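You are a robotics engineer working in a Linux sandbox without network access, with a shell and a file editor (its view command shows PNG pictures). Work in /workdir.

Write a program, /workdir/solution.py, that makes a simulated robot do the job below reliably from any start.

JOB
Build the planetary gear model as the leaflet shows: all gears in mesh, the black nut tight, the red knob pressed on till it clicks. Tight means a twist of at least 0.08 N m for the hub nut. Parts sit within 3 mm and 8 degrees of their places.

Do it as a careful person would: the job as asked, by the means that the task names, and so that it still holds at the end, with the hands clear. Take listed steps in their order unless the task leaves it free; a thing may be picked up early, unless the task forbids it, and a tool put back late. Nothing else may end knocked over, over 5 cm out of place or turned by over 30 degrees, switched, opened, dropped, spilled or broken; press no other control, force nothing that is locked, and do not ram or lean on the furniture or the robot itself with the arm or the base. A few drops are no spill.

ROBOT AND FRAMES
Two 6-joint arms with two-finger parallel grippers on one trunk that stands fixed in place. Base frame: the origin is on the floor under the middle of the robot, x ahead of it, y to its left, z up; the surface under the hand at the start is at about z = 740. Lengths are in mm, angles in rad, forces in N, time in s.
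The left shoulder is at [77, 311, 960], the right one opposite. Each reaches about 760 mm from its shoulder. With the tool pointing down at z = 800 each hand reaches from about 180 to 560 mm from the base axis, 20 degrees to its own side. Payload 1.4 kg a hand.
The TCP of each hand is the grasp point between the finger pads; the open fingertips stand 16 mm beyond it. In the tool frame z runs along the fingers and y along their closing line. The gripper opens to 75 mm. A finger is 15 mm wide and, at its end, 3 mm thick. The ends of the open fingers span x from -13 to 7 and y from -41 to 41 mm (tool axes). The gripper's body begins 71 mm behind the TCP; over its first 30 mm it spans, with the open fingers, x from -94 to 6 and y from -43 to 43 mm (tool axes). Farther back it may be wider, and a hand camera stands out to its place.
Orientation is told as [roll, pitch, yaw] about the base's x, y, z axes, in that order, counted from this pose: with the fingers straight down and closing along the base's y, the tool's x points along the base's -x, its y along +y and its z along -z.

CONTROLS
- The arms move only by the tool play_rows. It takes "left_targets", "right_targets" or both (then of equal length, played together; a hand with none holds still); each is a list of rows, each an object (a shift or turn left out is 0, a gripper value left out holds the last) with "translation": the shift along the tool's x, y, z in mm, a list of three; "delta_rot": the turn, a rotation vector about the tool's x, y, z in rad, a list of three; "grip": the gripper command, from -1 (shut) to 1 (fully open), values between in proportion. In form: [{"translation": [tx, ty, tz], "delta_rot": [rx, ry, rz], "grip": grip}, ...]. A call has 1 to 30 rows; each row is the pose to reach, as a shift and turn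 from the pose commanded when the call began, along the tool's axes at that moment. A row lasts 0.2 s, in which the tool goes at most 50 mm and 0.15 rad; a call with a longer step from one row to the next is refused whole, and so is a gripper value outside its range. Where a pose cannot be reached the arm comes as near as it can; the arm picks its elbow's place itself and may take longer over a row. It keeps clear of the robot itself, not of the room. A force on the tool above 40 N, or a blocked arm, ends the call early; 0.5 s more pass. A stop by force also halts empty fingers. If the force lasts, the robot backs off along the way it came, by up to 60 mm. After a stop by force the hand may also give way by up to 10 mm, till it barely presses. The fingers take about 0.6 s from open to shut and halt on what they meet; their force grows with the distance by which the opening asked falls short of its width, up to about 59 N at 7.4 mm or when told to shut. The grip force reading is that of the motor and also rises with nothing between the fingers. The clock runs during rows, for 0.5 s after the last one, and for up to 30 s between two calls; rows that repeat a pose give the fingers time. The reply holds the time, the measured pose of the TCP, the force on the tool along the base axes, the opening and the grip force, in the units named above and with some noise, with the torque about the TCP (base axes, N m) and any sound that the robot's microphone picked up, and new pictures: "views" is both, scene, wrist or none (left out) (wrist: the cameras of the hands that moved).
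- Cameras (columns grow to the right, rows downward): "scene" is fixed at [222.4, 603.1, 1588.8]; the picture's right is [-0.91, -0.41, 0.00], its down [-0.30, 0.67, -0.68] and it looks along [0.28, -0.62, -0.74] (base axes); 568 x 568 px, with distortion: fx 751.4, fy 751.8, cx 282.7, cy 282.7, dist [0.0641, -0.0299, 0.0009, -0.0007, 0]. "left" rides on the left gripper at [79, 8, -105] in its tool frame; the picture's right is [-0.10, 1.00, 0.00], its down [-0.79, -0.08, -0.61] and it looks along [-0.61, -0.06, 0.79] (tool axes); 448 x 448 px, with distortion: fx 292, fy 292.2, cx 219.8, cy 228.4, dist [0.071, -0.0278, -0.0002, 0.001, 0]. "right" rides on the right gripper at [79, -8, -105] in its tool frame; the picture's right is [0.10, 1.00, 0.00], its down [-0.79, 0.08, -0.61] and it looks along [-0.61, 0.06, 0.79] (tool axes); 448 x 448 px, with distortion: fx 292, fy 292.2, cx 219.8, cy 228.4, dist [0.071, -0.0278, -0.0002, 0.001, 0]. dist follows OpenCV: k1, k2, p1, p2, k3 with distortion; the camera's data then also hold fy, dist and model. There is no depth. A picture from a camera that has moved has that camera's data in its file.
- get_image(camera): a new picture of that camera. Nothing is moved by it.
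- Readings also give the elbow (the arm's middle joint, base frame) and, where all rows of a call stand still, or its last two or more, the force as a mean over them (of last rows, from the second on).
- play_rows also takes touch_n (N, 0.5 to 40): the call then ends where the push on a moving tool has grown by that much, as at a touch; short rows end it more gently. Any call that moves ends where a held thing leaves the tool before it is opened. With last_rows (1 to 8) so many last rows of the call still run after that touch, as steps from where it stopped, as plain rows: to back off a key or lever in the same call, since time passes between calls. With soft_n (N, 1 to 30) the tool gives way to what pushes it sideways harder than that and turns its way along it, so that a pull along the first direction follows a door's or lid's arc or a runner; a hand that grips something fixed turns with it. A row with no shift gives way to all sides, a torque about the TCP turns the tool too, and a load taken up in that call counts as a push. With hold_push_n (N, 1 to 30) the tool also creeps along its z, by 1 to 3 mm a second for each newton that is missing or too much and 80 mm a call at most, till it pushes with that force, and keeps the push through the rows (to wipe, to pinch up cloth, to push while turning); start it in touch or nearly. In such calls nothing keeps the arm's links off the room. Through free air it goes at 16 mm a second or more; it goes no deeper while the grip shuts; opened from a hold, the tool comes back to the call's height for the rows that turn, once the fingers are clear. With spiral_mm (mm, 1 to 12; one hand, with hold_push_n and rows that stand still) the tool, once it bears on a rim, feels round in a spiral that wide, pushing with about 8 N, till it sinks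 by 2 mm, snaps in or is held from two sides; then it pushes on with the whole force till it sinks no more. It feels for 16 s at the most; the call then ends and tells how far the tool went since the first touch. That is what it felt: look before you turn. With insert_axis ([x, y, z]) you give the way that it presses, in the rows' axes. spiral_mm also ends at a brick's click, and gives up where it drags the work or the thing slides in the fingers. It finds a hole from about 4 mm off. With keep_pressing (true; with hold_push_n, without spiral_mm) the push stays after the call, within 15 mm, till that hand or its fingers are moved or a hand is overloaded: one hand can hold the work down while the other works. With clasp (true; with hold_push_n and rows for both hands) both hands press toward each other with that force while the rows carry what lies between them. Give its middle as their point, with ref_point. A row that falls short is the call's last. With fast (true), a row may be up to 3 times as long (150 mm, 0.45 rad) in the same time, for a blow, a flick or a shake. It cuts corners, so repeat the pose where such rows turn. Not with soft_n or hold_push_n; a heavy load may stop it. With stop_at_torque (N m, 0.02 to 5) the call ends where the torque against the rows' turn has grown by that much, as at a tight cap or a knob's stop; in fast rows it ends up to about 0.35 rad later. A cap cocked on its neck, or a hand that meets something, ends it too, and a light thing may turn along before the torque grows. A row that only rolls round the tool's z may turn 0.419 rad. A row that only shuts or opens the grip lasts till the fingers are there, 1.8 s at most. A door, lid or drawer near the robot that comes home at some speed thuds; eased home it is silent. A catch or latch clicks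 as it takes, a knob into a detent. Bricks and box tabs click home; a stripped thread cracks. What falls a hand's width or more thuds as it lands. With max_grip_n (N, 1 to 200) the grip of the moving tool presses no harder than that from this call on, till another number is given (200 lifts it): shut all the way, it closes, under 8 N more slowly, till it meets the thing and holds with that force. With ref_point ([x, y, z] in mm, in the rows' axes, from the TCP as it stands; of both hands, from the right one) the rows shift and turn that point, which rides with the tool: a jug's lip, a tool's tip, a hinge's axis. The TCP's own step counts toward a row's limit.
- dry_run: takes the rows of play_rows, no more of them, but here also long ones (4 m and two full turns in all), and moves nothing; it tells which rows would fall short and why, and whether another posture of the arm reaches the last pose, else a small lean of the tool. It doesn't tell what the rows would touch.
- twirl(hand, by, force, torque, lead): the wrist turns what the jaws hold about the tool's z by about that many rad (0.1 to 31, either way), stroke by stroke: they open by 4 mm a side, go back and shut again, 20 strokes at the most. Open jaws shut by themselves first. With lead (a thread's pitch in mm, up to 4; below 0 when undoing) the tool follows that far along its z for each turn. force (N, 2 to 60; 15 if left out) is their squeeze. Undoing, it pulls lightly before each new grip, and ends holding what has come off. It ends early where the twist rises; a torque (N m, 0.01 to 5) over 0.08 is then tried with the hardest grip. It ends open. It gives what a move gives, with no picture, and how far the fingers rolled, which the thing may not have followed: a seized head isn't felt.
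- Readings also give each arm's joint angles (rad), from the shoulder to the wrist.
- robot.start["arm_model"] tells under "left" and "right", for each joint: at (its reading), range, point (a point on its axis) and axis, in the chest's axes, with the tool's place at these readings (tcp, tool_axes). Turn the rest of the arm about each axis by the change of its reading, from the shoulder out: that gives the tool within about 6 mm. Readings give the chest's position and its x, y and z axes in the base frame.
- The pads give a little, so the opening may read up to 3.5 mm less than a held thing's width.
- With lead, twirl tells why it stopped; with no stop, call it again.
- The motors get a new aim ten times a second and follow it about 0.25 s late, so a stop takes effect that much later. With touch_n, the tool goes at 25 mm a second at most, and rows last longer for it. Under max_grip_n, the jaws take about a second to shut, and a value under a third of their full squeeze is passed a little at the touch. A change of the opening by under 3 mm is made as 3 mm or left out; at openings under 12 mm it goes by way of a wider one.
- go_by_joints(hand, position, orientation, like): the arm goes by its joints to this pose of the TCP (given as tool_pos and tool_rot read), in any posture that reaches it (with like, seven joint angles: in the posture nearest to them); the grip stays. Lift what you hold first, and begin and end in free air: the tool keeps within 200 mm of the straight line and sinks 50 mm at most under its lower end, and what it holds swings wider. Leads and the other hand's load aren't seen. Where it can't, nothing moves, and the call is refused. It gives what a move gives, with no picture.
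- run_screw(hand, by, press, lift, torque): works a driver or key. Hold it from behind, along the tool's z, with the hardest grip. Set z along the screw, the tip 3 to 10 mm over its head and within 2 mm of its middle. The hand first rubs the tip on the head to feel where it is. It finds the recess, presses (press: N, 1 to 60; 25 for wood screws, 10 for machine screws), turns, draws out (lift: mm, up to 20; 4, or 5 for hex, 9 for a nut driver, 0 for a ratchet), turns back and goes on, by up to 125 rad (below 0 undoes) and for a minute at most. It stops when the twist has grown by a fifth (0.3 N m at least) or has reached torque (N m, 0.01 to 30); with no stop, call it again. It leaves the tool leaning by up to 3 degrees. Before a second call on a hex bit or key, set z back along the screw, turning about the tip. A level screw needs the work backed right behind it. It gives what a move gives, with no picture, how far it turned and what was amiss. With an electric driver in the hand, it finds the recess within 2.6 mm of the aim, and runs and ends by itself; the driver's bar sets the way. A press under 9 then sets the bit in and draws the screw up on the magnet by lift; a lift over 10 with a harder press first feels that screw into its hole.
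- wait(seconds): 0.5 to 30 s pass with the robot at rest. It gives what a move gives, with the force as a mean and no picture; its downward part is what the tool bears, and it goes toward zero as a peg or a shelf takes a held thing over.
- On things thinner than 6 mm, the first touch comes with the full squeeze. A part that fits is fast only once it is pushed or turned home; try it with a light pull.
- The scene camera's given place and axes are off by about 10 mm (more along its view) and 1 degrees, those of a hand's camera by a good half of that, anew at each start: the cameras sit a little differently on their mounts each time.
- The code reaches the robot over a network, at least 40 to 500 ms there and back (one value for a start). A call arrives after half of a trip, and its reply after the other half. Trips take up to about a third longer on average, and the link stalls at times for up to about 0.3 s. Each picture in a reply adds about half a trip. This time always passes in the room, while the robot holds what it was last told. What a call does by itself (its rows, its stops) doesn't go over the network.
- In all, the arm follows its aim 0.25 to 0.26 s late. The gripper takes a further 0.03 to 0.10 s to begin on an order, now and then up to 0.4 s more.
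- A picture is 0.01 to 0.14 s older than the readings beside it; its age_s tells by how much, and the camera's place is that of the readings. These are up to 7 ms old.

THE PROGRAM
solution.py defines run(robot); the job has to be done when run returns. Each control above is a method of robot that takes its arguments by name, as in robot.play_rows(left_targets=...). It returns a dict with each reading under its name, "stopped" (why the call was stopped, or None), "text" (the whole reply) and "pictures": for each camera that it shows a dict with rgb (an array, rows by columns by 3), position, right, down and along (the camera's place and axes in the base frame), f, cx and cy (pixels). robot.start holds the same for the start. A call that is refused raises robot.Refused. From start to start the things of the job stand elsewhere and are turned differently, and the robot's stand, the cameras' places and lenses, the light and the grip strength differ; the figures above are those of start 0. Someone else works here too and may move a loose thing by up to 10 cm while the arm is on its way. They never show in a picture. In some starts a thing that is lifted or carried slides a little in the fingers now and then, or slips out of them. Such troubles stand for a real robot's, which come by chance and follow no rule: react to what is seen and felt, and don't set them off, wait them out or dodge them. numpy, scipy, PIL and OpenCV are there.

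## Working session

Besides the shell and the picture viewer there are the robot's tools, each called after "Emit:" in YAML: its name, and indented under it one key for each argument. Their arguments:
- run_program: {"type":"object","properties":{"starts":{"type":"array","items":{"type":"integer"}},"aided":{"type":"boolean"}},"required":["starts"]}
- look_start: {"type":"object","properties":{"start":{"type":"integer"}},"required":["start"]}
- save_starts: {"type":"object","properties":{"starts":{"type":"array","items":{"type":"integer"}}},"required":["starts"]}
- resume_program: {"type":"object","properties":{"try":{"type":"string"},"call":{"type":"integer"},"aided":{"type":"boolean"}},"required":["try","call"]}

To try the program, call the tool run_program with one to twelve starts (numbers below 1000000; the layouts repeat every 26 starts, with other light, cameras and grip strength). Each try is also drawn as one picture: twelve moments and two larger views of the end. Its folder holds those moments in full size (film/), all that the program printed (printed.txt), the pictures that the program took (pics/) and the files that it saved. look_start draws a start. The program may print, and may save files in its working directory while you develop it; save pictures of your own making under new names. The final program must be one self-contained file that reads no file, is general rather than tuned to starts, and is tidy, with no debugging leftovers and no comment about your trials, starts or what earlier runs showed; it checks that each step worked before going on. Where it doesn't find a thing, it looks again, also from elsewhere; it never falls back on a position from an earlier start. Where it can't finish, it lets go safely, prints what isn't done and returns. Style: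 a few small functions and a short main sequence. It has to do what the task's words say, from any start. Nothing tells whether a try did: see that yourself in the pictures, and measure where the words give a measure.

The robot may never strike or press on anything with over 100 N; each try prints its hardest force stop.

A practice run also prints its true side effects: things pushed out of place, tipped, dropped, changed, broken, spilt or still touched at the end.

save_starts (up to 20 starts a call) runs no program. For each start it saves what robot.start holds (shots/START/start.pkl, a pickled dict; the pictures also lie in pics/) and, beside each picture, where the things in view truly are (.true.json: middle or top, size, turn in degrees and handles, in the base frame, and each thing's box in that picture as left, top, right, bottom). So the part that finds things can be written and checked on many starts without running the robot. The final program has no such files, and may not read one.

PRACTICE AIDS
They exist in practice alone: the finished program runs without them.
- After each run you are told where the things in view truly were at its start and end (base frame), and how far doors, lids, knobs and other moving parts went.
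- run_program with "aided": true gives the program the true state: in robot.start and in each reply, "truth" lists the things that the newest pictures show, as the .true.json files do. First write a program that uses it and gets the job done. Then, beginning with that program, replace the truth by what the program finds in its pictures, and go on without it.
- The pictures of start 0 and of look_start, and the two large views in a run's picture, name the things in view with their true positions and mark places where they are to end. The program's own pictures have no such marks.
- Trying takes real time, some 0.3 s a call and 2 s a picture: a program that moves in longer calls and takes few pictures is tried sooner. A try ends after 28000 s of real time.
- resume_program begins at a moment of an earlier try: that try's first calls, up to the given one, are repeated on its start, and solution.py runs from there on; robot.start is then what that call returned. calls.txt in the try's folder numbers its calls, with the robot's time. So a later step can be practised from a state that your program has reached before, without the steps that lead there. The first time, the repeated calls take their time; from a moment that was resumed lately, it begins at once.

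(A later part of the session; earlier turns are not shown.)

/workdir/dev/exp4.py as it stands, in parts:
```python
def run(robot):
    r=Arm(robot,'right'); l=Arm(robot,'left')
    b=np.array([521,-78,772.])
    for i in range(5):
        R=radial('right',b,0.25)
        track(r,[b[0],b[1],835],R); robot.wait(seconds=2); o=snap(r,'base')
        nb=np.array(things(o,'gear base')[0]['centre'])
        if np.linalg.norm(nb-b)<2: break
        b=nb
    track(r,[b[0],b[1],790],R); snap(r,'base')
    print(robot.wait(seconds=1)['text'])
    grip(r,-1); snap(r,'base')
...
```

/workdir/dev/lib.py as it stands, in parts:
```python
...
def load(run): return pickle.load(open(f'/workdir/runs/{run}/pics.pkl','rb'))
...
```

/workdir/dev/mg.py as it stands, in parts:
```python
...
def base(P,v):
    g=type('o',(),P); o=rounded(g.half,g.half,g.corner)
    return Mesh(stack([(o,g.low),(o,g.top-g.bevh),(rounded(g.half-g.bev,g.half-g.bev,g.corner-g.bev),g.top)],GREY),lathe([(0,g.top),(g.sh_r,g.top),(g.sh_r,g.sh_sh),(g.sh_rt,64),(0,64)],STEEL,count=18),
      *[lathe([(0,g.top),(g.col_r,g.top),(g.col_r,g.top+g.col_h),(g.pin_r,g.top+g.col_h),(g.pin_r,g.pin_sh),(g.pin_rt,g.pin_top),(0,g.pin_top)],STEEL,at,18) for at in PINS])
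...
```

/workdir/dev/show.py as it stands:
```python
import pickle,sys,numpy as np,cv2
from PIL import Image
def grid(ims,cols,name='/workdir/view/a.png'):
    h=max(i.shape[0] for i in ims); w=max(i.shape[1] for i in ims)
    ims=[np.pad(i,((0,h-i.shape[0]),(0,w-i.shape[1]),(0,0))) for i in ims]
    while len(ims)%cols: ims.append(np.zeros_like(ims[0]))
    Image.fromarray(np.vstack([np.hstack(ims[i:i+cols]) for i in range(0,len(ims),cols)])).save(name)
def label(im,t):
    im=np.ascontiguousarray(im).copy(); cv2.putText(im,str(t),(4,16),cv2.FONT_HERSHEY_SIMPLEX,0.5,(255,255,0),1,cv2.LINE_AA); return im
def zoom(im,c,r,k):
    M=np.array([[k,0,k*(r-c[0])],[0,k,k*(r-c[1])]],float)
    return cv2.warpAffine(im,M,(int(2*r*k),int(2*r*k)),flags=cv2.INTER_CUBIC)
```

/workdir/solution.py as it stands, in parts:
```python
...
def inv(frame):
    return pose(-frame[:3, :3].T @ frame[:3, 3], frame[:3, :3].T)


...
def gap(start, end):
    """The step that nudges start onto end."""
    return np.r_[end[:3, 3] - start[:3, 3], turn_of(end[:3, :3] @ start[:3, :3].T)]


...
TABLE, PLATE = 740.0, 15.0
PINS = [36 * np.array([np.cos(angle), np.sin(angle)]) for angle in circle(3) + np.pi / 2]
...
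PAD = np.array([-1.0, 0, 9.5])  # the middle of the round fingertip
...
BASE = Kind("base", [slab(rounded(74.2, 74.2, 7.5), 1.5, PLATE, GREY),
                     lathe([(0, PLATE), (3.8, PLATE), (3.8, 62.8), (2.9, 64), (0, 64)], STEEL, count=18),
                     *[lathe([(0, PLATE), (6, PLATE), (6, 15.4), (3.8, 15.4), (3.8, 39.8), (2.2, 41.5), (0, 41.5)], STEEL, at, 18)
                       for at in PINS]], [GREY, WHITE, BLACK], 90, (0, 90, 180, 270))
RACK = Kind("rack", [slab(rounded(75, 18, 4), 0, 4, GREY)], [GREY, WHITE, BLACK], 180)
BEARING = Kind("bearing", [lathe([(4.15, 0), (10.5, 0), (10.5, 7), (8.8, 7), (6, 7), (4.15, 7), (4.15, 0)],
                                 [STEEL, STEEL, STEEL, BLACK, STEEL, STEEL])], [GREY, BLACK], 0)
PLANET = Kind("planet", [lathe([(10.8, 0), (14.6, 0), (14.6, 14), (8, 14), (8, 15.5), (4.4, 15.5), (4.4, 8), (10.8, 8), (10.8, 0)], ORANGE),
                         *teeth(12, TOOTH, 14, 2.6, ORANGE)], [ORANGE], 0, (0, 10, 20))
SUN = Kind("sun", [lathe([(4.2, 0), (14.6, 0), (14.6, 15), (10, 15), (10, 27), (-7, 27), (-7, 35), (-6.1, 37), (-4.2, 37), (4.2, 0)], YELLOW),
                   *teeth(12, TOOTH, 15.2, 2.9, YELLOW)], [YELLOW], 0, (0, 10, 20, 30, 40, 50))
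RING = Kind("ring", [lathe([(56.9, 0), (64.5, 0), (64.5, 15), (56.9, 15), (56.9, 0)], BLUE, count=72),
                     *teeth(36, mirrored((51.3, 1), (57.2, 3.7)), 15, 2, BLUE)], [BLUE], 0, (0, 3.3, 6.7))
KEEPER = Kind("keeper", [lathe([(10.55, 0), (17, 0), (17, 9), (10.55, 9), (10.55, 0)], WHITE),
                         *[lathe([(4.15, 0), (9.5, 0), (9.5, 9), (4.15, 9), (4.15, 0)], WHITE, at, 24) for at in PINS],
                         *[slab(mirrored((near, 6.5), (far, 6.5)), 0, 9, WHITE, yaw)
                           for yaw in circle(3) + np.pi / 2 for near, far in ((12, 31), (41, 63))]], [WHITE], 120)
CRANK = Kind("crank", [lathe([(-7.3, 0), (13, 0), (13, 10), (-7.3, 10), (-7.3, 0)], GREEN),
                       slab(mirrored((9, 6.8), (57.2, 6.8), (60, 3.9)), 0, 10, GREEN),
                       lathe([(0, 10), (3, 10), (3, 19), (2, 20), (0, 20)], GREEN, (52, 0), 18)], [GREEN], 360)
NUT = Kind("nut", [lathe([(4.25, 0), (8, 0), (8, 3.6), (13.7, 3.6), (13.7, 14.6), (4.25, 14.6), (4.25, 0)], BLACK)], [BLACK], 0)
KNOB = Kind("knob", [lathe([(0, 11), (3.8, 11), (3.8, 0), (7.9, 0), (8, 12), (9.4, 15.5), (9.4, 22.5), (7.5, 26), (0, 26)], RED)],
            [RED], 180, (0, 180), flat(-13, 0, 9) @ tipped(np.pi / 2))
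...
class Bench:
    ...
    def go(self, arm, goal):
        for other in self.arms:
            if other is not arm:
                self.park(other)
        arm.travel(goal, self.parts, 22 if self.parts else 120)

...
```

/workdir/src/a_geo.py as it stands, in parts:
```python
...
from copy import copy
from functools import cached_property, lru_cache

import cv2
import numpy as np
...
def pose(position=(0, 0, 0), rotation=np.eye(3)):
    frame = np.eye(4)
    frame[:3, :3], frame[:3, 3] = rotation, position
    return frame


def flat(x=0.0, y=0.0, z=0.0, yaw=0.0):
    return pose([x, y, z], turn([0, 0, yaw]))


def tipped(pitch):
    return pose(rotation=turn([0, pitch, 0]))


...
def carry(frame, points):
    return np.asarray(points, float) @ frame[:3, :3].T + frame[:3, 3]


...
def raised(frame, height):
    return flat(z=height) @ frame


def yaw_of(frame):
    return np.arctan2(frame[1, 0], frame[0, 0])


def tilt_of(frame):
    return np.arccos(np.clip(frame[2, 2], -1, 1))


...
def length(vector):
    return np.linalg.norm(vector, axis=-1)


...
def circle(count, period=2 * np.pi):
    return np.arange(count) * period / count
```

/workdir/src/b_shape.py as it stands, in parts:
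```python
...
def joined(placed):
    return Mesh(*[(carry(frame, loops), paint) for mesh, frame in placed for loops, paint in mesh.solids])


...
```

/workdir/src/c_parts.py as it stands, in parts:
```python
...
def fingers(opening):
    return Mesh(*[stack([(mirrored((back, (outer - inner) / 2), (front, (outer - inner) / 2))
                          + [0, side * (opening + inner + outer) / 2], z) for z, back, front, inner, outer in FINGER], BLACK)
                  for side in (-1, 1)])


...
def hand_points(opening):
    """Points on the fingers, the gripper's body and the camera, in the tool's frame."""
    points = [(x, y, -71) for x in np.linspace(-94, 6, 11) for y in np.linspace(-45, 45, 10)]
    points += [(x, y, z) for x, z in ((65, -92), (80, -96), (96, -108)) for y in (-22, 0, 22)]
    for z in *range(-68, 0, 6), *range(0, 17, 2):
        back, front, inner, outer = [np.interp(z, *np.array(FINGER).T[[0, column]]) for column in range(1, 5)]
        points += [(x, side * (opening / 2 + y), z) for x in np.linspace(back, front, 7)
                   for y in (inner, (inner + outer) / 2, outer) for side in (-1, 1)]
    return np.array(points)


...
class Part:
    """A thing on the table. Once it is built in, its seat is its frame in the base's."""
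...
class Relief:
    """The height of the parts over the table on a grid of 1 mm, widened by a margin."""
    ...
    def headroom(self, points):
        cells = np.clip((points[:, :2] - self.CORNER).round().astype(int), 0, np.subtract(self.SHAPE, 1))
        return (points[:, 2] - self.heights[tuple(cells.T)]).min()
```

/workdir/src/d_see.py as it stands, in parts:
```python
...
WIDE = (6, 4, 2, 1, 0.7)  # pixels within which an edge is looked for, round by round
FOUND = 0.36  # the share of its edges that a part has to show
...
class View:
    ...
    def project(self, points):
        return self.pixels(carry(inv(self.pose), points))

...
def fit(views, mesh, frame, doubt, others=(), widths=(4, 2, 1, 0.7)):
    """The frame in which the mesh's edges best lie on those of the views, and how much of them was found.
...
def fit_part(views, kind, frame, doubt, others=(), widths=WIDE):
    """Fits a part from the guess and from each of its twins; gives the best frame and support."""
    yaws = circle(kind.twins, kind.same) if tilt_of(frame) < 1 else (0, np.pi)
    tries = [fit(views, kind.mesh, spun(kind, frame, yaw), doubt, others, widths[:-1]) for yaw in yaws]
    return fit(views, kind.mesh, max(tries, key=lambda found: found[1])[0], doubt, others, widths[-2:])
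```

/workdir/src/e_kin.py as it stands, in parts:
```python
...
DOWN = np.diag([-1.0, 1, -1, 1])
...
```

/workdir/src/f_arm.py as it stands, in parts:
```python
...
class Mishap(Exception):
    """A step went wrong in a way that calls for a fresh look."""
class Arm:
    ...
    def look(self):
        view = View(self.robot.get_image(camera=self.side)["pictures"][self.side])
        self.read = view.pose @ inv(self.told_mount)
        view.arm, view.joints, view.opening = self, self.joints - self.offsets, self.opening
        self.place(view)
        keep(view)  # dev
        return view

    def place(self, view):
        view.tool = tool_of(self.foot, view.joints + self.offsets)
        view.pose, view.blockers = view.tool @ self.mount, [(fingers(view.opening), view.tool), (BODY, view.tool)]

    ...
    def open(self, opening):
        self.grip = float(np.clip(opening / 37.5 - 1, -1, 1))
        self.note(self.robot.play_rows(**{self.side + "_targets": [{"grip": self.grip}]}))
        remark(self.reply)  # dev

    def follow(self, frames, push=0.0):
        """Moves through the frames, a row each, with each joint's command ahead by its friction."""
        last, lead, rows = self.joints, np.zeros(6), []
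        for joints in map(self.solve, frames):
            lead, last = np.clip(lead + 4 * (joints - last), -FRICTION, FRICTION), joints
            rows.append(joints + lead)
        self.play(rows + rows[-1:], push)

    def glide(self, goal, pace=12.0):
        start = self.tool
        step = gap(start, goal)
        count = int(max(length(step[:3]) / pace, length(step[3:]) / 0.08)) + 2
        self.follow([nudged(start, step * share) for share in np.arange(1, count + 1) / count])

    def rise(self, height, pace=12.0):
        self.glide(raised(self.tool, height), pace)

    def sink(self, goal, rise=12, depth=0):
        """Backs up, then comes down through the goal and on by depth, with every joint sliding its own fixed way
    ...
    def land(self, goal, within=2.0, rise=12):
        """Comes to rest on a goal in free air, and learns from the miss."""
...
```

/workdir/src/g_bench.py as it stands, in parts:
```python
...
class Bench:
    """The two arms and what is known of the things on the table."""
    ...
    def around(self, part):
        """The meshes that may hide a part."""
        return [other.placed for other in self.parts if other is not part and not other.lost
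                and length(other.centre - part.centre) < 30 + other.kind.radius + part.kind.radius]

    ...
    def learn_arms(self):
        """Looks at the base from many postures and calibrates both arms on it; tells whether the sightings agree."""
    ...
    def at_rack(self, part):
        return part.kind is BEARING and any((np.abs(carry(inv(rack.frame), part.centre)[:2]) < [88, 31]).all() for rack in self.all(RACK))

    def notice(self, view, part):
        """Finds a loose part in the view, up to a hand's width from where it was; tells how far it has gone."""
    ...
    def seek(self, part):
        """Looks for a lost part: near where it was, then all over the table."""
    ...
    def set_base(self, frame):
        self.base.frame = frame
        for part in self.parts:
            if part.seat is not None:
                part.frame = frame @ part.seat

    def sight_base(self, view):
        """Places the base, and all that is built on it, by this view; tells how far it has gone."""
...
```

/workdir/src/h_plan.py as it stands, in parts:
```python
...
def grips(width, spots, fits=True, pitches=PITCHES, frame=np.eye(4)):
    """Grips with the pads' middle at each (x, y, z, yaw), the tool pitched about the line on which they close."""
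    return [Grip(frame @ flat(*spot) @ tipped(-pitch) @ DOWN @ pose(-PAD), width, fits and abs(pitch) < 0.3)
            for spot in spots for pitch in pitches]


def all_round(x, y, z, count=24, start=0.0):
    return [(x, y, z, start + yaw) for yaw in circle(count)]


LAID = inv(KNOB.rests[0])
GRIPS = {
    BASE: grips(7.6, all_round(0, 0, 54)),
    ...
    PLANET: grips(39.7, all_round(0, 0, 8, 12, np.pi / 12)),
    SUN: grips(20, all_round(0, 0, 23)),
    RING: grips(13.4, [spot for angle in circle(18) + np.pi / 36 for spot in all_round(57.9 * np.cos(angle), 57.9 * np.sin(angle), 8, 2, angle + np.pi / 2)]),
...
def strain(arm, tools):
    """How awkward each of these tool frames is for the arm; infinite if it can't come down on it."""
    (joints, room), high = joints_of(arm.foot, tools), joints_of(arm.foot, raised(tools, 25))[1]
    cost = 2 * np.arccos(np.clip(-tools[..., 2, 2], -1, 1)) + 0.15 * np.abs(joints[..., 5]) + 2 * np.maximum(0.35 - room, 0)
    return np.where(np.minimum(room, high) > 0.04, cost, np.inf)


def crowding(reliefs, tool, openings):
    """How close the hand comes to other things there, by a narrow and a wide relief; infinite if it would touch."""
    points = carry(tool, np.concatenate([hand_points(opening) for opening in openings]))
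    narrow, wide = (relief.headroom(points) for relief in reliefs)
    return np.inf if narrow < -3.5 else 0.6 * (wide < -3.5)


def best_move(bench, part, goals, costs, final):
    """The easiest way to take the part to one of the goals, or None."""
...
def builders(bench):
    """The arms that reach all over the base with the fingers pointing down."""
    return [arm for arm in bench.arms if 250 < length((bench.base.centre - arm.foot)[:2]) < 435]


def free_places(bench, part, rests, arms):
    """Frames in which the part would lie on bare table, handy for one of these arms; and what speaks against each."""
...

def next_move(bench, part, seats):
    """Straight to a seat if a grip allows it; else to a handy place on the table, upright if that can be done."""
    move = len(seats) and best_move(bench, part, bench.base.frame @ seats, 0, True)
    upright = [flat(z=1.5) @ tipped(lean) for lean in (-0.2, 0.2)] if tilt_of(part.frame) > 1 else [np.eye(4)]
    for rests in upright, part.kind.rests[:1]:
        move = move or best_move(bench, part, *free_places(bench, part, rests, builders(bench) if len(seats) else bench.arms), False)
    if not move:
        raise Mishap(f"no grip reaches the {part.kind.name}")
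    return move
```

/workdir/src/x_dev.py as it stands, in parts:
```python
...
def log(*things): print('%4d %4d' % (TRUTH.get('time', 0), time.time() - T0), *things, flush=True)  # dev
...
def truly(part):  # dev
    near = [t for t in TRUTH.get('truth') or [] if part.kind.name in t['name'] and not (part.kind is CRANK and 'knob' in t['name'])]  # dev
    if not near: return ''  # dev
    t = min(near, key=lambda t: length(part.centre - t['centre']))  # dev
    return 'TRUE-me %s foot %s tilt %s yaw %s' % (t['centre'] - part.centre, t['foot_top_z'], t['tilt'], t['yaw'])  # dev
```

```bash
cd /workdir; cat > src/i_work.py <<'E'
# ---------------------------------------------------------------- handling the parts

# A step of the leaflet: the part, its seat on the base, the height over that at which it meets what it goes on,
# the push (N) that sets it there, and the twist (rad) that helps it in.
Step = namedtuple("Step", "kind seat entry push twist")
STEPS = [*[Step(BEARING, flat(*pin, PLATE + 0.4), 26, 3, 0.05) for pin in PINS],
         *[Step(PLANET, flat(*pin, PLATE + 0.2), 24, 4, 0.1) for pin in PINS],
         Step(SUN, flat(z=PLATE), 49, 4, 0.2), Step(RING, flat(z=PLATE), 15, 4, 0.08),
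         Step(KEEPER, flat(z=PLATE + 15.5), 22, 4, 0.05), Step(CRANK, flat(z=PLATE + 27), 22, 4, 0.15),
         Step(NUT, flat(z=PLATE + 37), 12, 3, 0.0), Step(KNOB, flat(z=PLATE + 37), 10, 3, 0.0)]
BASE_WEIGHT = 7.0


def seats_for(bench, step):
    """All frames on the base in which the step's part is in its place."""
    if step.kind is KNOB:
        return np.array([bench.all(CRANK)[0].seat @ flat(52, 0, 10, yaw) for yaw in circle(24)])
    start = yaw_of(bench.all(SUN)[0].seat) if step.kind is CRANK else 0
    return np.array([step.seat @ flat(yaw=start + yaw) for yaw in circle({KEEPER: 3, CRANK: 6}.get(step.kind, 24))])


def review(bench, view, part):
    """Finds the part and its loose neighbours in the view; tells how far the part has gone."""
    for other in bench.parts:
        if other is not part and other.seat is None and length(other.centre - part.centre) < 70 + other.kind.radius + part.kind.radius:
            if other.kind not in (RACK, BEARING) and (np.abs(view.project(other.centre) - view.centre) < 190).all():
                bench.sight_base(view) if other is bench.base else bench.notice(view, other)
    gone = bench.sight_base(view) if part is bench.base else bench.notice(view, part)
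    if gone == np.inf:
        part.lost = True
        raise Mishap(f"the {part.kind.name} isn't where it was")
    return gone


def take(bench, part, seats):
    """Picks the part up with a grip that suits its next move, and gives that move."""
    views = []
    for height in 65, 28:
        arm, grip, _, _ = move = next_move(bench, part, seats)
        arm.open(grip.width + PLAY)
        bench.go(arm, raised(part.frame @ grip.frame, height))
        views.append(arm.look())
        if review(bench, views[-1], part) > 12 and len(views) > 1:
            raise Mishap(f"the {part.kind.name} has moved")
    doubt = np.add(bench.doubt(part), [0, 0, -2 * bench.at_rack(part), 0, 0, 0])
    part.frame, support = fit([view for view in views if view.arm is arm], part.kind.mesh, part.frame, doubt, bench.around(part))
    log("  take", part.kind.name, part.centre, "%.2f" % support, truly(part))  # dev
    goal = part.frame @ grip.frame
    arm.land(raised(goal, 20), within=3)
    for _ in range(3):
        arm.sink(goal, 18)
        miss = gap(arm.tool, goal)
        log("   sink", miss[:3], np.degrees(miss[3:]))  # dev
        if length(miss[:2]) < 2.2 and abs(miss[2]) < 4:
            break
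    arm.open(0)
    log("   shut", arm.opening, grip.width)  # dev
    if abs(arm.opening + 1 - grip.width) > 3.5:
        raise Mishap(f"the fingers missed the {part.kind.name}")
    arm.load, arm.hold = part, inv(arm.tool) @ part.frame
    arm.hold[1, 3] -= (arm.hold @ grip.frame)[1, 3]
    arm.weight = BASE_WEIGHT * (part is bench.base)
    arm.rise(25, pace=6)
    return move


def check_hold(arm, view):
    """Measures how the load sits in the fingers."""
    kind = arm.load.kind
    about = pose(PAD) @ inv(arm.hold)
    mesh = joined([(kind.mesh, inv(pose(PAD)) @ arm.hold)])
    frame, support = fit([arm.own(view)], mesh, pose(PAD), [2, 0.6, 1.2, 0.012, 0.03, 0.05], widths=WIDE)
    log("  hold", view.number, gap(pose(PAD), frame) * [1, 1, 1, 57, 57, 57], "%.2f" % support)  # dev
    if support < FOUND - 0.06:
        raise Mishap(f"the {kind.name} has shifted in the fingers")
    arm.hold = frame @ inv(pose(PAD)) @ arm.hold


def let_go(arm):
    part, arm.load, arm.weight = arm.load, None, 0.0
    if part:
        part.frame = arm.tool @ arm.hold
    arm.open(min(arm.opening + 10, 75))
    arm.rise(35, pace=6)


def put_down(bench, arm, goal):
    """Sets the load on the table."""
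    part = arm.load
    bench.go(arm, raised(goal @ inv(arm.hold), 35))
    if part is not bench.base:
        check_hold(arm, arm.look())
    arm.sink(goal @ inv(arm.hold), 20, depth=5)
    if arm.weight:
        arm.weight = 0.0
        arm.follow([goal @ inv(arm.hold)] * 5, np.linspace(-BASE_WEIGHT, 1, 6))
    log("   put", gap(arm.tool @ arm.hold, goal))  # dev
    let_go(arm)
    part.frame = goal if tilt_of(goal) > 1 else flat(*part.frame[:2, 3], TABLE, yaw_of(part.frame))


def line_up(bench, arm, seat):
    """The tool's frame that brings the load to its seat, from a fresh picture of both."""
    view = arm.look()
    check_hold(arm, view)
    if bench.sight_base(view) == np.inf:
        bench.base.lost = True
        raise Mishap("the base isn't where it was")
    return bench.base.frame @ seat @ inv(arm.hold)


def wiggle(arm, goal, step, strength):
    """Pushes the load down while turning it to and fro and circling a little."""
    axis, height = pose((goal @ arm.hold)[:3, 3]), max(gap(goal, arm.tool)[2] - 3, 0)
    frames = [axis @ flat(*2 * strength * np.sin(phase / 4) * np.array([np.cos(phase), np.sin(phase)]), height, step.twist * strength * np.sin(phase / 2))
              @ inv(axis) @ goal for phase in np.linspace(0, 4 * np.pi, 21)]
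    arm.follow(frames + [goal] * 3, step.push * strength)


def insert(bench, arm, step, seat):
    """Brings the load down on its seat; the fingers still hold it."""
    bench.go(arm, raised(bench.base.frame @ seat @ inv(arm.hold), step.entry + 30))
    goal = line_up(bench, arm, seat)
    for _ in range(4):
        bench.go(arm, raised(goal, step.entry + 20)) if length(gap(arm.tool, goal)[:2]) > 12 else None
        arm.land(raised(goal, step.entry + 8), within=2.5)
        goal = line_up(bench, arm, seat)
        arm.sink(raised(goal, step.entry), depth=step.entry + 2)
        log("   insert", gap(goal, arm.tool) * [1, 1, 1, 57, 57, 57])  # dev
        for strength in 1, 1.5, 2:
            height = gap(goal, arm.tool)[2]
            if height < 1.5 + strength or height > step.entry - 4 and strength > 1:
                break
            wiggle(arm, goal, step, strength)
            log("   wiggled", gap(goal, arm.tool) * [1, 1, 1, 57, 57, 57])  # dev
        if gap(goal, arm.tool)[2] < 3.5:
            line_up(bench, arm, seat)  # dev
            log("   seated?", gap(bench.base.frame @ seat, arm.tool @ arm.hold) * [1, 1, 1, 57, 57, 57], truly(Part(step.kind, arm.tool @ arm.hold)))  # dev
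            return goal
        arm.glide(raised(goal, step.entry + 12), pace=6)
    raise Mishap(f"the {step.kind.name} doesn't go on")


def check_seated(bench, view, part, seat):
    """Finds the part on its seat, as it is turned; tells how far it stands over it."""
    bench.sight_base(view)
    seat = bench.base.frame @ seat
    frame, support = max((fit_part([view], part.kind, raised(seat, height), [0.4, 0.4, 3, 0.02, 0.02, 0.15], bench.around(part), WIDE[1:])
                          for height in (0, 6)), key=lambda found: found[1])
    part.frame = frame
    log("  seated", view.number, part.kind.name, gap(seat, frame) * [1, 1, 1, 57, 57, 57], "%.2f" % support, truly(part))  # dev
    return gap(seat, frame)[2] if support > FOUND - 0.06 else np.inf


def build_in(bench, step):
    """Takes a part of the step's kind, by way of the table if need be, and builds it in. Tells whether it is in."""
    if bench.base.lost:
        bench.seek(bench.base)
    if not builders(bench):
        move = take(bench, bench.base, [])
        put_down(bench, move.arm, move.goal)
        bench.learn_arms()
        return False
    loose = [part for part in bench.all(step.kind) if part.seat is None]
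    part = min(loose, key=lambda part: length(part.centre - bench.base.centre) + 1000 * part.lost)
    if part.lost:
        bench.seek(part)
    arm, _, goal, final = take(bench, part, seats_for(bench, step))
    if not final:
        put_down(bench, arm, goal)
        return False
    seat = inv(bench.base.frame) @ goal
    if step.kind in (NUT, KNOB): checkpoint(bench, arm, step, seat)  # dev
    insert(bench, arm, step, seat)
    let_go(arm)
    if check_seated(bench, arm.look(), part, seat) > 4:
        raise Mishap(f"the {step.kind.name} isn't seated")
    part.seat = seat @ flat(yaw=yaw_of(inv(bench.base.frame @ seat) @ part.frame))
    return True


def recover(bench):
    """After a mishap: sets down what is still held, and gets the hands clear."""
    for arm in bench.arms:
        if arm.load and arm.opening > 3:
            arm.rise(20)
            move = best_move(bench, arm.load, [], 0, False)
        if not arm.parked:
            let_go(arm)


E
cat > dev/tp.py <<'E'
import sys,json; sys.path.insert(0,'dev')
from lib import *
import lib
quiet=len(sys.argv)<2
if quiet: lib.log=lambda *a:None
NAMES={'gear base':BASE,'ball bearing':BEARING,'planet gear':PLANET,'sun gear':SUN,'ring gear':RING,'three-armed keeper':KEEPER,'crank arm':CRANK,'hub nut':NUT,'crank knob':KNOB}
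class R: pass
def layout(n,rng=None):
    T={}
    for f in glob.glob(f'/workdir/shots/{n}/pics/*.true.json'):
        d=json.load(open(f)); d=d if isinstance(d,list) else d.get('things',d)
        for t in d: T[(t['name'],tuple(t['centre']))]=t
    r=R(); r.start=pickle.load(open(f'/workdir/shots/{n}/start.pkl','rb'))
    b=Bench(r); b.table=np.zeros(Relief.SHAPE,np.uint8); b.table[90:,150:1220]=1
    for t in T.values():
        k=NAMES.get(t['name'])
        if k is None: continue
        c=np.array(t['centre']); yaw=np.radians(t['yaw']) if rng is None else rng.uniform(0,6.3)
        f=flat(yaw=yaw)@k.rests[0]; f=flat(*(c-carry(f,k.middle))[:2],t['foot_top_z'][0] if k is BEARING else TABLE)@f
        if k is BEARING and t['tilt']>5: f[2,3]=748.5
        b.parts.append(Part(k,f))
    b.base=b.all(BASE)[0]
    return b
for n in ([int(a) for a in sys.argv[1:]] or range(26)):
  for rng in None,np.random.default_rng(n):
    b=layout(n,rng); out=[]; t=time.time()
    try:
        if not builders(b):
            m=next_move(b,b.base,[]); b.set_base(m.goal); out.append('base->%s'%m.goal[:2,3].round())
        out.append('/'.join(a.side[0] for a in builders(b)))
        for st in STEPS:
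            loose=[p for p in b.all(st.kind) if p.seat is None]
            if not loose: out.append('(%s missing)'%st.kind.name); 
            if not loose and st.kind in(SUN,CRANK): break
            if not loose: continue
            p=min(loose,key=lambda p:length(p.centre-b.base.centre)); w=st.kind.name[:2]+':'
            for k in range(4):
                m=next_move(b,p,seats_for(b,st)); w+=m.arm.side[0].upper()+'%d'%(10*tilt_of(p.frame@m.grip.frame@DOWN)+.5)
                p.frame=m.goal if tilt_of(m.goal)>1 or m.final else flat(*m.goal[:2,3],TABLE,yaw_of(m.goal))
                if m.final: p.seat=inv(b.base.frame)@m.goal; break
            else: w+='LOOP'
            out.append(w)
    except Mishap as e: out.append('FAIL %s at %s'%(e,p.centre))
    print(n,' '.join(out),'%.0fs'%(time.time()-t),flush=True)
E
python dev/tp.py
```

```text
0 base->[290.  60.] r/l be:L0 be:L0 be:L0 pl:L0 pl:L0 pl:R8L0 su:L5L0 ri:R0 ke:L3 cr:R0 nu:R0 kn:R5R0 2s
0 base->[310.  60.] l be:L0 be:L0 be:L0 pl:L0 pl:L0 pl:R8L0 su:L5L0 ri:R0 ke:L3 cr:L0 nu:R0 kn:R5L0 2s
1 r be:R0 be:R3 be:L0R0 pl:R0 pl:R6R0 pl:L0R0 su:L0R0 ri:R0 ke:L5R0 cr:R8R0 nu:R5R0 kn:L7R0 3s
1 r be:R0 be:R3 be:L0 pl:R0 pl:R6R0 pl:L0 su:L0R0 ri:R0 ke:L5R0 FAIL no grip reaches the crank at [ 712. -482.  750.] 2s
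2 r be:L0R0 be:L0R0 be:L0R0 pl:R0 pl:L0R0 pl:R8R0 su:R0 ri:R0 ke:L5R0 cr:R0 nu:R5R0 kn:R5R0 3s
2 r be:L0R0 be:L0R0 be:L0R0 pl:R0 pl:L0R0 pl:R8R0 su:R0 ri:R0 ke:L5R0 cr:R3 nu:R5R0 kn:R5R0 3s
3 l be:L0 be:L0 be:L0 pl:R6L0 pl:L0 pl:L5L0 su:L5L0 ri:R0 ke:L0 cr:L0L0 nu:R0 kn:R8L0 2s
3 l be:L0 be:L0 be:L0 pl:R6L0 pl:L0 pl:L5L0 su:L5L0 ri:R0 ke:L0 cr:L0L0 nu:R0 kn:R7R0 2s
4 base->[250.  20.] r/l be:L0 be:L0 be:L0 pl:L0 pl:L0 pl:L0 su:L0 ri:R0 ke:L3 cr:R0 nu:R0 kn:R7R0 1s
4 base->[250.  20.] r/l be:L0 be:L0 be:L0 pl:R0 pl:L0 pl:L0 su:L0 ri:R0 ke:L3 cr:L0 nu:R0 kn:R8R0 1s
5 r be:R3 be:L0R0 be:L0R0 pl:R0 pl:R0 pl:L0R0 su:R0 ri:R7R0 ke:L5R0 cr:R3 nu:R0 kn:R8R0 3s
5 r be:R0 be:L0R0 be:L0R0 pl:R0 pl:R0 pl:L0R0 su:R0 ri:R7R0 ke:L5R0 cr:R3 nu:R0 kn:R5R0 3s
6 base->[250.   0.] r/l be:L0 be:L0 be:L0 pl:R0 pl:L0 pl:L7L0 su:L0 ri:R0 ke:L5L0 cr:R0 nu:L0 kn:R8R0 2s
6 base->[270.   0.] r/l be:L0 be:L0 be:L0 pl:R0 pl:L0 pl:L7L0 su:L0 ri:R0 ke:L6L0 cr:R0 nu:L0 kn:R0R8R0 2s
7 base->[250. -20.] r/l be:L0 be:L0 be:L0 pl:L0 pl:L0 pl:L5L0 su:L0 ri:R0 ke:L0 cr:R0 nu:R0 kn:L5L0 2s
7 base->[250. -20.] r/l be:L0 be:L0 be:L0 pl:L0 pl:L3 pl:L5L0 su:L0 ri:R0 ke:L0 cr:R0 nu:R0 kn:R5R0 2s
8 base->[250.   0.] r/l be:L0 be:L0 be:L0 pl:L0 pl:L0 FAIL no grip reaches the planet at [685. -23. 748.] 1s
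8 base->[250.   0.] r/l be:L0 be:L0 be:L0 pl:L0 pl:L0 FAIL no grip reaches the planet at [685. -23. 748.] 1s
9 base->[430. 380.] l be:L0 be:L0 be:L0 pl:L0 pl:L0 pl:R0L0 su:L0 ri:R0L0 ke:L5L0 cr:R3L0 nu:R0L0 kn:R8L0 4s
9 base->[430. 380.] l be:L0 be:L0 be:L0 pl:L0 pl:L0 pl:R0L0 su:L0 ri:R0L0 ke:L5L0 cr:R3L0 nu:R0L0 kn:R0L8L0 4s
10 r be:L0 be:L0 be:L0 pl:R0 pl:L3 FAIL no grip reaches the planet at [752. 192. 748.] 1s
10 r be:L0 be:L0 be:L0 pl:R0 pl:L0 FAIL no grip reaches the planet at [752. 192. 748.] 1s
11 base->[350. 240.] l be:L0 be:L0 be:L0 pl:L0 pl:L0 pl:L0 FAIL no grip reaches the sun at [730.  121.  758.5] 1s
11 base->[350. 240.] l be:L0 be:L0 be:L0 pl:L0 pl:L0 pl:L0 FAIL no grip reaches the sun at [730.  121.  758.5] 1s
12 base->[270. -20.] r/l be:L0 be:L0 be:L0 pl:L0 pl:L0 pl:L3 su:L0 ri:R0 ke:L0 cr:R0 nu:R0 kn:R8R0 2s
12 base->[270. -20.] r/l be:L0 be:L0 be:L0 pl:L0 pl:L0 pl:L3 su:L0 ri:R0 ke:L0 cr:R0 nu:R0 kn:L5L0 2s
13 base->[290. 120.] l be:L0 be:L0 be:L0 pl:L0 pl:L0 pl:L6L0 su:L6L0 ri:R0 ke:L0 cr:R8L0 nu:R0 kn:R0L5L0 3s
13 base->[290. 120.] l be:L0 be:L0 be:L0 pl:L0 pl:L0 pl:L6L0 su:L6L0 ri:R0 ke:L0 cr:R8L0 nu:R0 kn:L5L0 2s
14 base->[270. -80.] r/l be:L0 be:L0 be:L0 pl:R0 pl:R0 pl:L0 su:L0 ri:R0 ke:L3 cr:R5R0 nu:L0 kn:R8R0 2s
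14 base->[270. -80.] r/l be:L0 be:L0 be:L0 pl:R0 pl:R0 pl:L0 su:L0 ri:R0 ke:L3 cr:R5R0 nu:L0 kn:R8R0 2s
15 r/l be:L0 be:L0 be:L0 pl:L0 pl:L0 FAIL no grip reaches the planet at [768. 349. 748.] 1s
15 r/l be:L0 be:L0 be:L0 pl:L0 pl:L0 FAIL no grip reaches the planet at [768. 349. 748.] 1s
16 base->[250.   0.] r/l be:L0 be:L0 be:L0 pl:R0 pl:R7L0 pl:L6L0 su:L0 ri:R0 ke:L3 cr:R0 nu:R0 kn:R7R0 2s
16 base->[250.   0.] r/l be:R0 be:L0 be:L0 pl:R0 pl:R7L0 pl:L6L0 su:L0 ri:R0 ke:L3 cr:R0 nu:R0 kn:R5R0 2s
17 r be:R3 be:L0R0 be:L0R0 pl:L0R0 pl:R8R0 FAIL no grip reaches the planet at [761. 208. 748.] 2s
17 r be:R0 be:L0R0 be:L0R0 pl:L0R0 pl:R8R0 FAIL no grip reaches the planet at [761. 208. 748.] 2s
18 base->[290.   0.] r/l be:L0 be:L0 be:L0 pl:L0 pl:L0 pl:L8L0 su:L7L0 ri:R7R0 ke:L5L0 cr:R0 nu:R0 kn:L5L0 2s
18 base->[270.   0.] r/l be:L0 be:L0 be:L0 pl:L0 pl:L3 pl:L8L0 su:L7L0 ri:R7R0 ke:L5L0 cr:R0 nu:R0 kn:L0L5L0 3s
19 base->[290.   0.] r/l be:L0 be:L0 be:L0 pl:L0 pl:L5L0 (planet missing) su:L8L0 ri:R0 ke:L6L0 cr:R0 nu:R0 kn:R8R0 2s
19 base->[290.   0.] r/l be:L0 be:L0 be:L0 pl:L0 pl:L5L0 (planet missing) su:L8L0 ri:R0 ke:L5L0 cr:R0 nu:R0 kn:R5R0 2s
20 r be:L0 be:L0R0 be:L0 pl:R5R0 pl:R8R0 FAIL no grip reaches the planet at [750. 173. 748.] 1s
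20 r be:L0 be:L0R0 be:L0 pl:R5R0 pl:R8R0 FAIL no grip reaches the planet at [750. 173. 748.] 1s
21 r be:R0 be:R0 be:L0 pl:R0 pl:R7R0 pl:L0 su:R0 ri:R0 ke:L5R0 cr:R3 nu:R0 kn:R4R5R0 2s
21 r be:R0 be:L0 be:L0R0 pl:R0 pl:R7R0 pl:L0R0 su:R0 ri:R0 ke:L5R0 cr:R0 nu:R0 kn:R4R0R0R0LOOP 4s
22 l be:L0 be:L0 be:L0 pl:L6L0 pl:L8L0 pl:L6L0 su:L0 ri:R6L0 ke:L3 cr:L0L0 nu:R0 kn:R5L0 3s
22 l be:L0 be:L0 be:L0 pl:L6L0 pl:L8L0 pl:L6L0 su:L0 ri:R5L0 ke:L3 cr:L0L0 nu:R0 kn:R7L0 3s
23 base->[ 410. -380.] r be:L0R0 be:L0R0 be:L0R0 FAIL no grip reaches the planet at [688.   0. 748.] 2s
23 base->[ 410. -380.] r be:L0R0 be:L0R0 be:L0R0 FAIL no grip reaches the planet at [688.   0. 748.] 2s
24 base->[250. -40.] r/l be:L0 be:L0 be:L0 pl:R0 pl:R0 pl:L0 su:L5L0 ri:R0 ke:L5L0 cr:R0 nu:R0 kn:R8R0 2s
24 base->[250. -40.] r/l be:L0 be:L0 be:L0 pl:L0 pl:R0 pl:L0 su:L5L0 ri:R0 ke:L5L0 cr:R0 nu:L0 kn:R0R0R0R0LOOP 3s
25 base->[ 370. -400.] r be:R0 be:R3 be:L0R0 pl:R6R0 pl:R0 pl:L6R0 su:R0 ri:R5R0 ke:L3R0 cr:R3 nu:R0 kn:R0R0R0R0LOOP 4s
25 base->[ 390. -400.] r be:R0 be:R3 be:L0R0 pl:R6R0 pl:R0 pl:L6R0 su:R0 ri:R5R0 ke:L3R0 cr:R0 nu:R0 kn:L7R0 3s
```

```bash
cd /workdir; python - <<'E'
s=open('src/c_parts.py').read()
s=s.replace('''    """Points on the fingers, the gripper's body and the camera, in the tool's frame."""
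    points = [(x, y, -71) for x in np.linspace(-94, 6, 11) for y in np.linspace(-45, 45, 10)]
    points += [(x, y, z) for x, z in ((65, -92), (80, -96), (96, -108)) for y in (-22, 0, 22)]''','''    """Points on the fingers and, with room to spare, round the gripper's body and the camera, in the tool's frame."""
    points = [(x, y, -63) for x in np.linspace(-102, 10, 11) for y in np.linspace(-50, 50, 10)]
    points += [(x, y, z) for x, z in ((62, -84), (84, -88), (103, -101)) for y in np.linspace(-30, 30, 5)]''')
open('src/c_parts.py','w').write(s)
s=open('src/h_plan.py').read()
s=s.replace('''    SUN: grips(20, all_round(0, 0, 23)),''','''    SUN: grips(20, all_round(0, 0, 23)) + grips(14, all_round(0, 0, 32, 6), False, (0.9, 1.0)),''')
s=s.replace('''    if not move:
        raise Mishap(f"no grip reaches the {part.kind.name}")
    return move
''','''    return move or None


def best_drag(bench, part):
    """The arm, and the tool frames from and to which its shut fingertips can drag the part nearer."""
    others = [other for other in bench.parts if other is not part]
    reliefs, points = [Relief(others, margin) for margin in (3, 8)], carry(part.frame, part.kind.points)
    axis = part.centre if tilt_of(part.frame) > 1 else part.frame[:3, 3]
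    radii, options = length((points - axis)[:, :2]), []
    for arm, side, lean, aside in product(bench.arms, (-1, 1), (0.6, 0.7, 0.8, 0.9, 1.0), (0, -0.4, 0.4, -0.8, 0.8)):
        top = flat(*axis[:2], points[radii < radii.min() + 4, 2].max(), np.arctan2(*(axis - arm.foot)[1::-1]))
        start = top @ flat(-radii.min() - 1) @ tipped(-lean) @ flat(yaw=side * np.pi / 2) @ DOWN @ flat(z=-15)
        shift = top[:3, :3] @ [-60 * np.cos(aside), 60 * np.sin(aside), 0]
        lane = min(reliefs[1].headroom(points + share * shift) for share in (0.5, 1))
        cost = strain(arm, start) + abs(aside) + 3 * (lane < -5) + sum(crowding(reliefs, pose(share * shift) @ start, (0,)) for share in (0, 0.5, 1))
        options.append((cost, arm, start, pose(shift) @ start))
    cost, *drag = min(options, key=lambda option: option[0])
    log("drag", part.kind.name, drag[0].side, "cost %.2f" % cost, "tilt %.2f" % tilt_of(drag[1] @ DOWN))  # dev
    if cost == np.inf:
        raise Mishap(f"the {part.kind.name} is out of reach")
    return drag
''')
open('src/h_plan.py','w').write(s)
s=open('src/a_geo.py').read()
s=s.replace("lru_cache\n","lru_cache\nfrom itertools import product\n",1)
open('src/a_geo.py','w').write(s)
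s=open('dev/tp.py').read()
s=s.replace("m=next_move(b,p,seats_for(b,st)); w+=","""m=next_move(b,p,seats_for(b,st))
                if not m:
                    a,f,g=best_drag(b,p); p.frame=g@inv(f)@p.frame; w+='drag%d'%(10*tilt_of(f@DOWN)+.5); continue
                w+=""").replace("range(4)","range(5)")
open('dev/tp.py','w').write(s)
E
python dev/tp.py | sed -e 's/ [a-z][a-z]:[LR][03]\b//g'
```

```text
0 base->[290.  60.] r/l pl:R8R0 su:L5L0 kn:R6R0 2s
0 base->[310.  60.] l pl:R8L0 su:L5L0 kn:R5L0 2s
1 r be:L0R0 pl:R6R0 pl:L0R0 su:L0R0 ke:L5R0 cr:R8R0 nu:R5R0 kn:L7R0 3s
1 r pl:R6R0 su:L0R0 ke:L5R0 cr:drag7R6R0 nu:R5R0 kn:L7R0 3s
2 r be:L0R0 be:L0R0 be:L0R0 pl:L0R0 pl:R8R0 ke:L5R0 nu:R5R0 kn:R6R0 3s
2 r be:L0R0 be:L0R0 be:L0R0 pl:L0R0 pl:R8R0 ke:L5R0 nu:R5R0 kn:R0R7R0 3s
3 l pl:R6L0 pl:L5L0 su:L5L0 cr:L0L0 kn:R7L0 2s
3 l pl:R6L0 pl:L5L0 su:L5L0 cr:L0L0 kn:R7R0 2s
4 base->[250.  20.] r/l kn:R5R0 1s
4 base->[250.  20.] r/l kn:R8R0 1s
5 r be:L0R0 be:L0R0 pl:L0R0 ri:R7R0 ke:L5R0 kn:R8R0 2s
5 r be:L0R0 be:L0R0 pl:L0R0 ri:R7R0 ke:L5R0 kn:R8R0 3s
6 base->[250.   0.] r/l pl:L7L0 ke:L5L0 kn:R8R0 2s
6 base->[270.   0.] r/l pl:L7L0 ke:L6L0 kn:R0R7R0 2s
7 base->[250. -20.] r/l pl:L5L0 kn:L6L0 2s
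7 base->[250. -20.] r/l pl:L5L0 kn:R5R0 1s
8 base->[250.   0.] r/l pl:drag7R6L0 kn:R7R0 2s
8 base->[250.   0.] r/l pl:drag7R6L0 kn:R7R0 2s
9 base->[430. 380.] l pl:R0L0 ri:R0L0 ke:L5L0 cr:R3L0 nu:R0L0 kn:R7L0 3s
9 base->[430. 380.] l pl:R0L0 ri:R0L0 ke:L5L0 cr:R3L0 nu:R0L0 kn:R0L7L0 3s
10 r pl:drag8L7R0 kn:R5R0 1s
10 r pl:drag8L7R0 kn:R6R0 2s
11 base->[350. 240.] l su:drag8L7L0 ri:R0L0 ke:L5L0 cr:R0L0 nu:R0L0 kn:R7L0 3s
11 base->[350. 240.] l su:L10L0 ri:R0L0 ke:L5L0 cr:R0L0 nu:R0L0 kn:R7L0 3s
12 base->[270. -20.] r/l kn:R6R0 1s
12 base->[270. -20.] r/l kn:L0R6L0 2s
13 base->[290. 120.] l pl:L6L0 su:L6L0 cr:R8L0 kn:R0R0R0R0R0LOOP 5s
13 base->[290. 120.] l pl:L6L0 su:L6L0 cr:R8L0 kn:R0R0R0R0R0LOOP 5s
14 base->[270. -80.] r/l cr:R5R0 kn:R7R0 2s
14 base->[270. -80.] r/l cr:R5R0 kn:R8R0 2s
15 r/l pl:drag9L7L0 su:L5L0 ri:R5R0 nu:R5R0 kn:R8R0 3s
15 r/l pl:drag9L7L0 su:L5L0 ri:R5R0 nu:R5R0 kn:R8R0 2s
16 base->[250.   0.] r/l pl:R7L0 pl:L6L0 kn:R7R0 2s
16 base->[250.   0.] r/l pl:R7L0 pl:L6L0 kn:R5R0 2s
17 r be:L0R0 be:L0R0 pl:L0R0 pl:R8R0 pl:drag9L7R0 su:L5R0 ke:L0R0 cr:R5R0 kn:R5R0 3s
17 r be:L0R0 be:L0R0 pl:L0R0 pl:R8R0 pl:drag9L7R0 su:R5R0 ke:L0R0 cr:R5R0 kn:R0R0R0R0R0LOOP 5s
18 base->[290.   0.] r/l pl:L8L0 su:L7L0 ri:R7R0 ke:L5L0 kn:L0L0L0L0L0LOOP 4s
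18 base->[270.   0.] r/l pl:L8L0 su:L7L0 ri:R7R0 ke:L5L0 kn:L0R6R0 3s
19 base->[290.   0.] r/l pl:L5L0 (planet missing) su:L8L0 ke:L6L0 kn:R7R0 2s
19 base->[290.   0.] r/l pl:L5L0 (planet missing) su:L9L0 ke:L5L0 kn:R8R0 2s
20 r be:L0R0 pl:R5R0 pl:R8R0 pl:drag8L7R0 ke:L5R0 kn:R7R0 3s
20 r be:L0R0 pl:R5R0 pl:R8R0 pl:drag8L7R0 kn:R7R0 2s
21 r pl:R7R0 ke:L5R0 kn:R4R5R0 2s
21 r be:L0R0 pl:R7R0 pl:L0R0 ke:L5R0 kn:R4R0R0R0R0LOOP 4s
22 l pl:L6L0 pl:L8L0 pl:L6L0 ri:R6L0 cr:L0L0 kn:R6L0 2s
22 l pl:L6L0 pl:L8L0 pl:L6L0 ri:R5L0 cr:L0L0 kn:R7L0 2s
23 base->[ 410. -380.] r be:L0R0 be:L0R0 be:L0R0 pl:drag8R7R0 pl:L5R0 su:L0R0 ke:L3R0 kn:L6R0 3s
23 base->[ 410. -380.] r be:L0R0 be:L0R0 be:L0R0 pl:drag8R7R0 pl:L5R0 su:L0R0 ke:L3R0 kn:R0R0R0R0R0LOOP 6s
24 base->[250. -40.] r/l su:L5L0 ke:L5L0 kn:R7R0 2s
24 base->[250. -40.] r/l su:L5L0 ke:L5L0 kn:R0R0R0R0R0LOOP 4s
25 base->[ 370. -400.] r be:L0R0 pl:R6R0 pl:L6R0 ri:R5R0 ke:L3R0 kn:R0R0R0R0R0LOOP 4s
25 base->[ 390. -400.] r be:L0R0 pl:R6R0 pl:L6R0 ri:R5R0 ke:L3R0 kn:L7R0 3s
```

```bash
cd /workdir; python - <<'E'
s=open('src/h_plan.py').read()
a=s.index('def next_move('); b=s.index('def best_drag(')
s=s[:a]+'''def next_move(bench, part, seats):
    """Straight to a seat if a grip allows it; else to a handy place on the table, upright if that can be done."""
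    arms, lying = builders(bench) if len(seats) else bench.arms, tilt_of(part.frame) > 1
    move = best_move(bench, part, bench.base.frame @ seats, 0, True) if len(seats) else None
    upright = [flat(z=1.5) @ tipped(lean) for lean in (-0.2, 0.2)] if lying else [np.eye(4)]
    move = move or best_move(bench, part, *free_places(bench, part, upright, arms), False)
    if lying and not move:
        goals, costs = free_places(bench, part, part.kind.rests[:1], arms)
        move = best_move(bench, part, goals, costs + 3 * np.min([strain(arm, goals @ RIGHTING.frame) for arm in arms], 0), False)
    return move


'''+s[b:]
s=s.replace('''GRIPS = {''','''RIGHTING = grips(18.8, [(6, 0, 9.4, np.pi)], False, [0.72], LAID)[0]  # a grip by which the lying knob can be stood up
GRIPS = {''')
open('src/h_plan.py','w').write(s)
E
python dev/tp.py | grep -o 'kn:.*\|FAIL.*' | tr '\n' ' '
```

```text
kn:R6R0 2s kn:R5L0 2s kn:L7R0 3s kn:L7R0 3s kn:R6R0 3s kn:R0R7R0 4s kn:R7L0 2s kn:R7R0 2s kn:R5R0 2s kn:R8R0 2s kn:R8R0 3s kn:R8R0 3s kn:R8R0 2s kn:R0R6R0 2s kn:L6L0 2s kn:R5R0 1s kn:R7R0 2s kn:R7R0 2s kn:R7L0 3s kn:R0L7L0 3s kn:R5R0 2s kn:R6R0 1s kn:R7L0 3s kn:R7L0 3s kn:R6R0 2s kn:R0R0R0R0R0LOOP 4s kn:R0L7L0 3s kn:R0L7L0 3s kn:R7R0 2s kn:R8R0 2s kn:R8R0 2s kn:R8R0 2s kn:R7R0 2s kn:R5R0 2s kn:R5R0 3s kn:R0R6R0 4s kn:L0L0L0L0L0LOOP 5s kn:L0R6R0 3s kn:R7R0 2s kn:R8R0 2s kn:R7R0 2s kn:R7R0 2s kn:R4R6R0 2s kn:R4R6R0 3s kn:R6L0 2s kn:R7L0 2s kn:L6R0 3s kn:R0R7R0 4s kn:R7R0 2s kn:R0R6R0 2s kn:R0R7R0 3s kn:L7R0 3s 
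```

```bash
cd /workdir; python dev/tp.py 12 18 | grep 'plan knob\|LOOP' | cut -c1-200; python - <<'E'
import sys; sys.path.insert(0,'dev')
from lib import *
# feasibility of standing the knob up vs. its heading, in free space
class A: foot=np.array([60,-300,960.])
rel=[Relief([],3)]*2
for r in 280,320,350,400:
  out=[]
  for yaw in circle(12):
    f=flat(60+r,-300,TABLE,yaw)@KNOB.rests[0]
    ok=[]
    for g in GRIPS[KNOB][144:162]:
        if strain(A,f@g.frame)<np.inf and crowding(rel,f@g.frame,(20,))<np.inf:
            G=np.array([flat(60+rr,-300,TABLE,y)@flat(z=1.5)@tipped(l) for rr in (290,350) for y in circle(12) for l in(-.2,.2)])
            n=sum(strain(A,x@g.frame)<np.inf and crowding(rel,x@g.frame,(20,))<np.inf for x in G)
            if n: ok.append(n)
    out.append(sum(ok))
  print(r,out)
E
```

```text
   0    1 plan knob right [ 370.  -140.   741.5] cost 3.03 tilt 0.60 rolls [np.float64(0.1), np.float64(-1.0)]
   0    1 plan knob right final cost 0.09 tilt 0.00 rolls [np.float64(-0.2), np.float64(-0.1)]
   0    3 plan knob right [ 376.5  -151.26  748.  ] cost 4.83 tilt 0.00 rolls [np.float64(-1.5), np.float64(0.0)]
   0    3 plan knob right [ 376.5  -151.26  748.  ] cost 4.44 tilt 0.00 rolls [np.float64(0.0), np.float64(0.0)]
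   0    4 plan knob right [ 376.5  -151.26  748.  ] cost 4.44 tilt 0.00 rolls [np.float64(0.0), np.float64(0.0)]
   0    5 plan knob right [ 376.5  -151.26  748.  ] cost 4.44 tilt 0.00 rolls [np.float64(0.0), np.float64(0.0)]
   0    5 plan knob right [ 376.5  -151.26  748.  ] cost 4.44 tilt 0.00 rolls [np.float64(0.0), np.float64(0.0)]
12 base->[270. -20.] r/l be:L0 be:L0 be:L0 pl:L0 pl:L0 pl:L3 su:L0 ri:R0 ke:L0 cr:R0 nu:R0 kn:R0R0R0R0R0LOOP 4s
   0    8 plan knob left [376.5  151.26 748.  ] cost 5.01 tilt 0.00 rolls [np.float64(1.3), np.float64(-1.5)]
   0    9 plan knob left [376.5  151.26 748.  ] cost 4.43 tilt 0.00 rolls [np.float64(-0.0), np.float64(-0.0)]
   0    9 plan knob left [376.5  151.26 748.  ] cost 4.43 tilt 0.00 rolls [np.float64(-0.0), np.float64(-0.0)]
   0   10 plan knob left [376.5  151.26 748.  ] cost 4.43 tilt 0.00 rolls [np.float64(-0.0), np.float64(-0.0)]
   0   11 plan knob left [376.5  151.26 748.  ] cost 4.43 tilt 0.00 rolls [np.float64(-0.0), np.float64(-0.0)]
18 base->[290.   0.] r/l be:L0 be:L0 be:L0 pl:L0 pl:L0 pl:L8L0 su:L7L0 ri:R7R0 ke:L5L0 cr:R0 nu:R0 kn:L0L0L0L0L0LOOP 5s
   0   13 plan knob left [376.5  151.26 748.  ] cost 4.84 tilt 0.00 rolls [np.float64(1.4), np.float64(-0.0)]
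   0   14 plan knob right [ 370.  -140.   741.5] cost 3.78 tilt 0.60 rolls [np.float64(0.1), np.float64(-1.0)]
   0   14 plan knob right final cost 0.07 tilt 0.00 rolls [np.float64(-0.2), np.float64(0.1)]
280 [np.int64(23), np.int64(23), np.int64(23), np.int64(35), np.int64(67), np.int64(44), np.int64(27), np.int64(44), np.int64(67), np.int64(35), np.int64(23), np.int64(23)]
320 [np.int64(9), np.int64(9), np.int64(23), np.int64(50), np.int64(67), np.int64(44), np.int64(44), np.int64(44), np.int64(67), np.int64(50), np.int64(23), np.int64(9)]
350 [0, np.int64(9), np.int64(23), np.int64(50), np.int64(67), np.int64(44), np.int64(44), np.int64(44), np.int64(67), np.int64(50), np.int64(23), np.int64(9)]
400 [0, 0, np.int64(9), np.int64(67), np.int64(67), np.int64(44), np.int64(44), np.int64(44), np.int64(67), np.int64(67), np.int64(9), 0]
```

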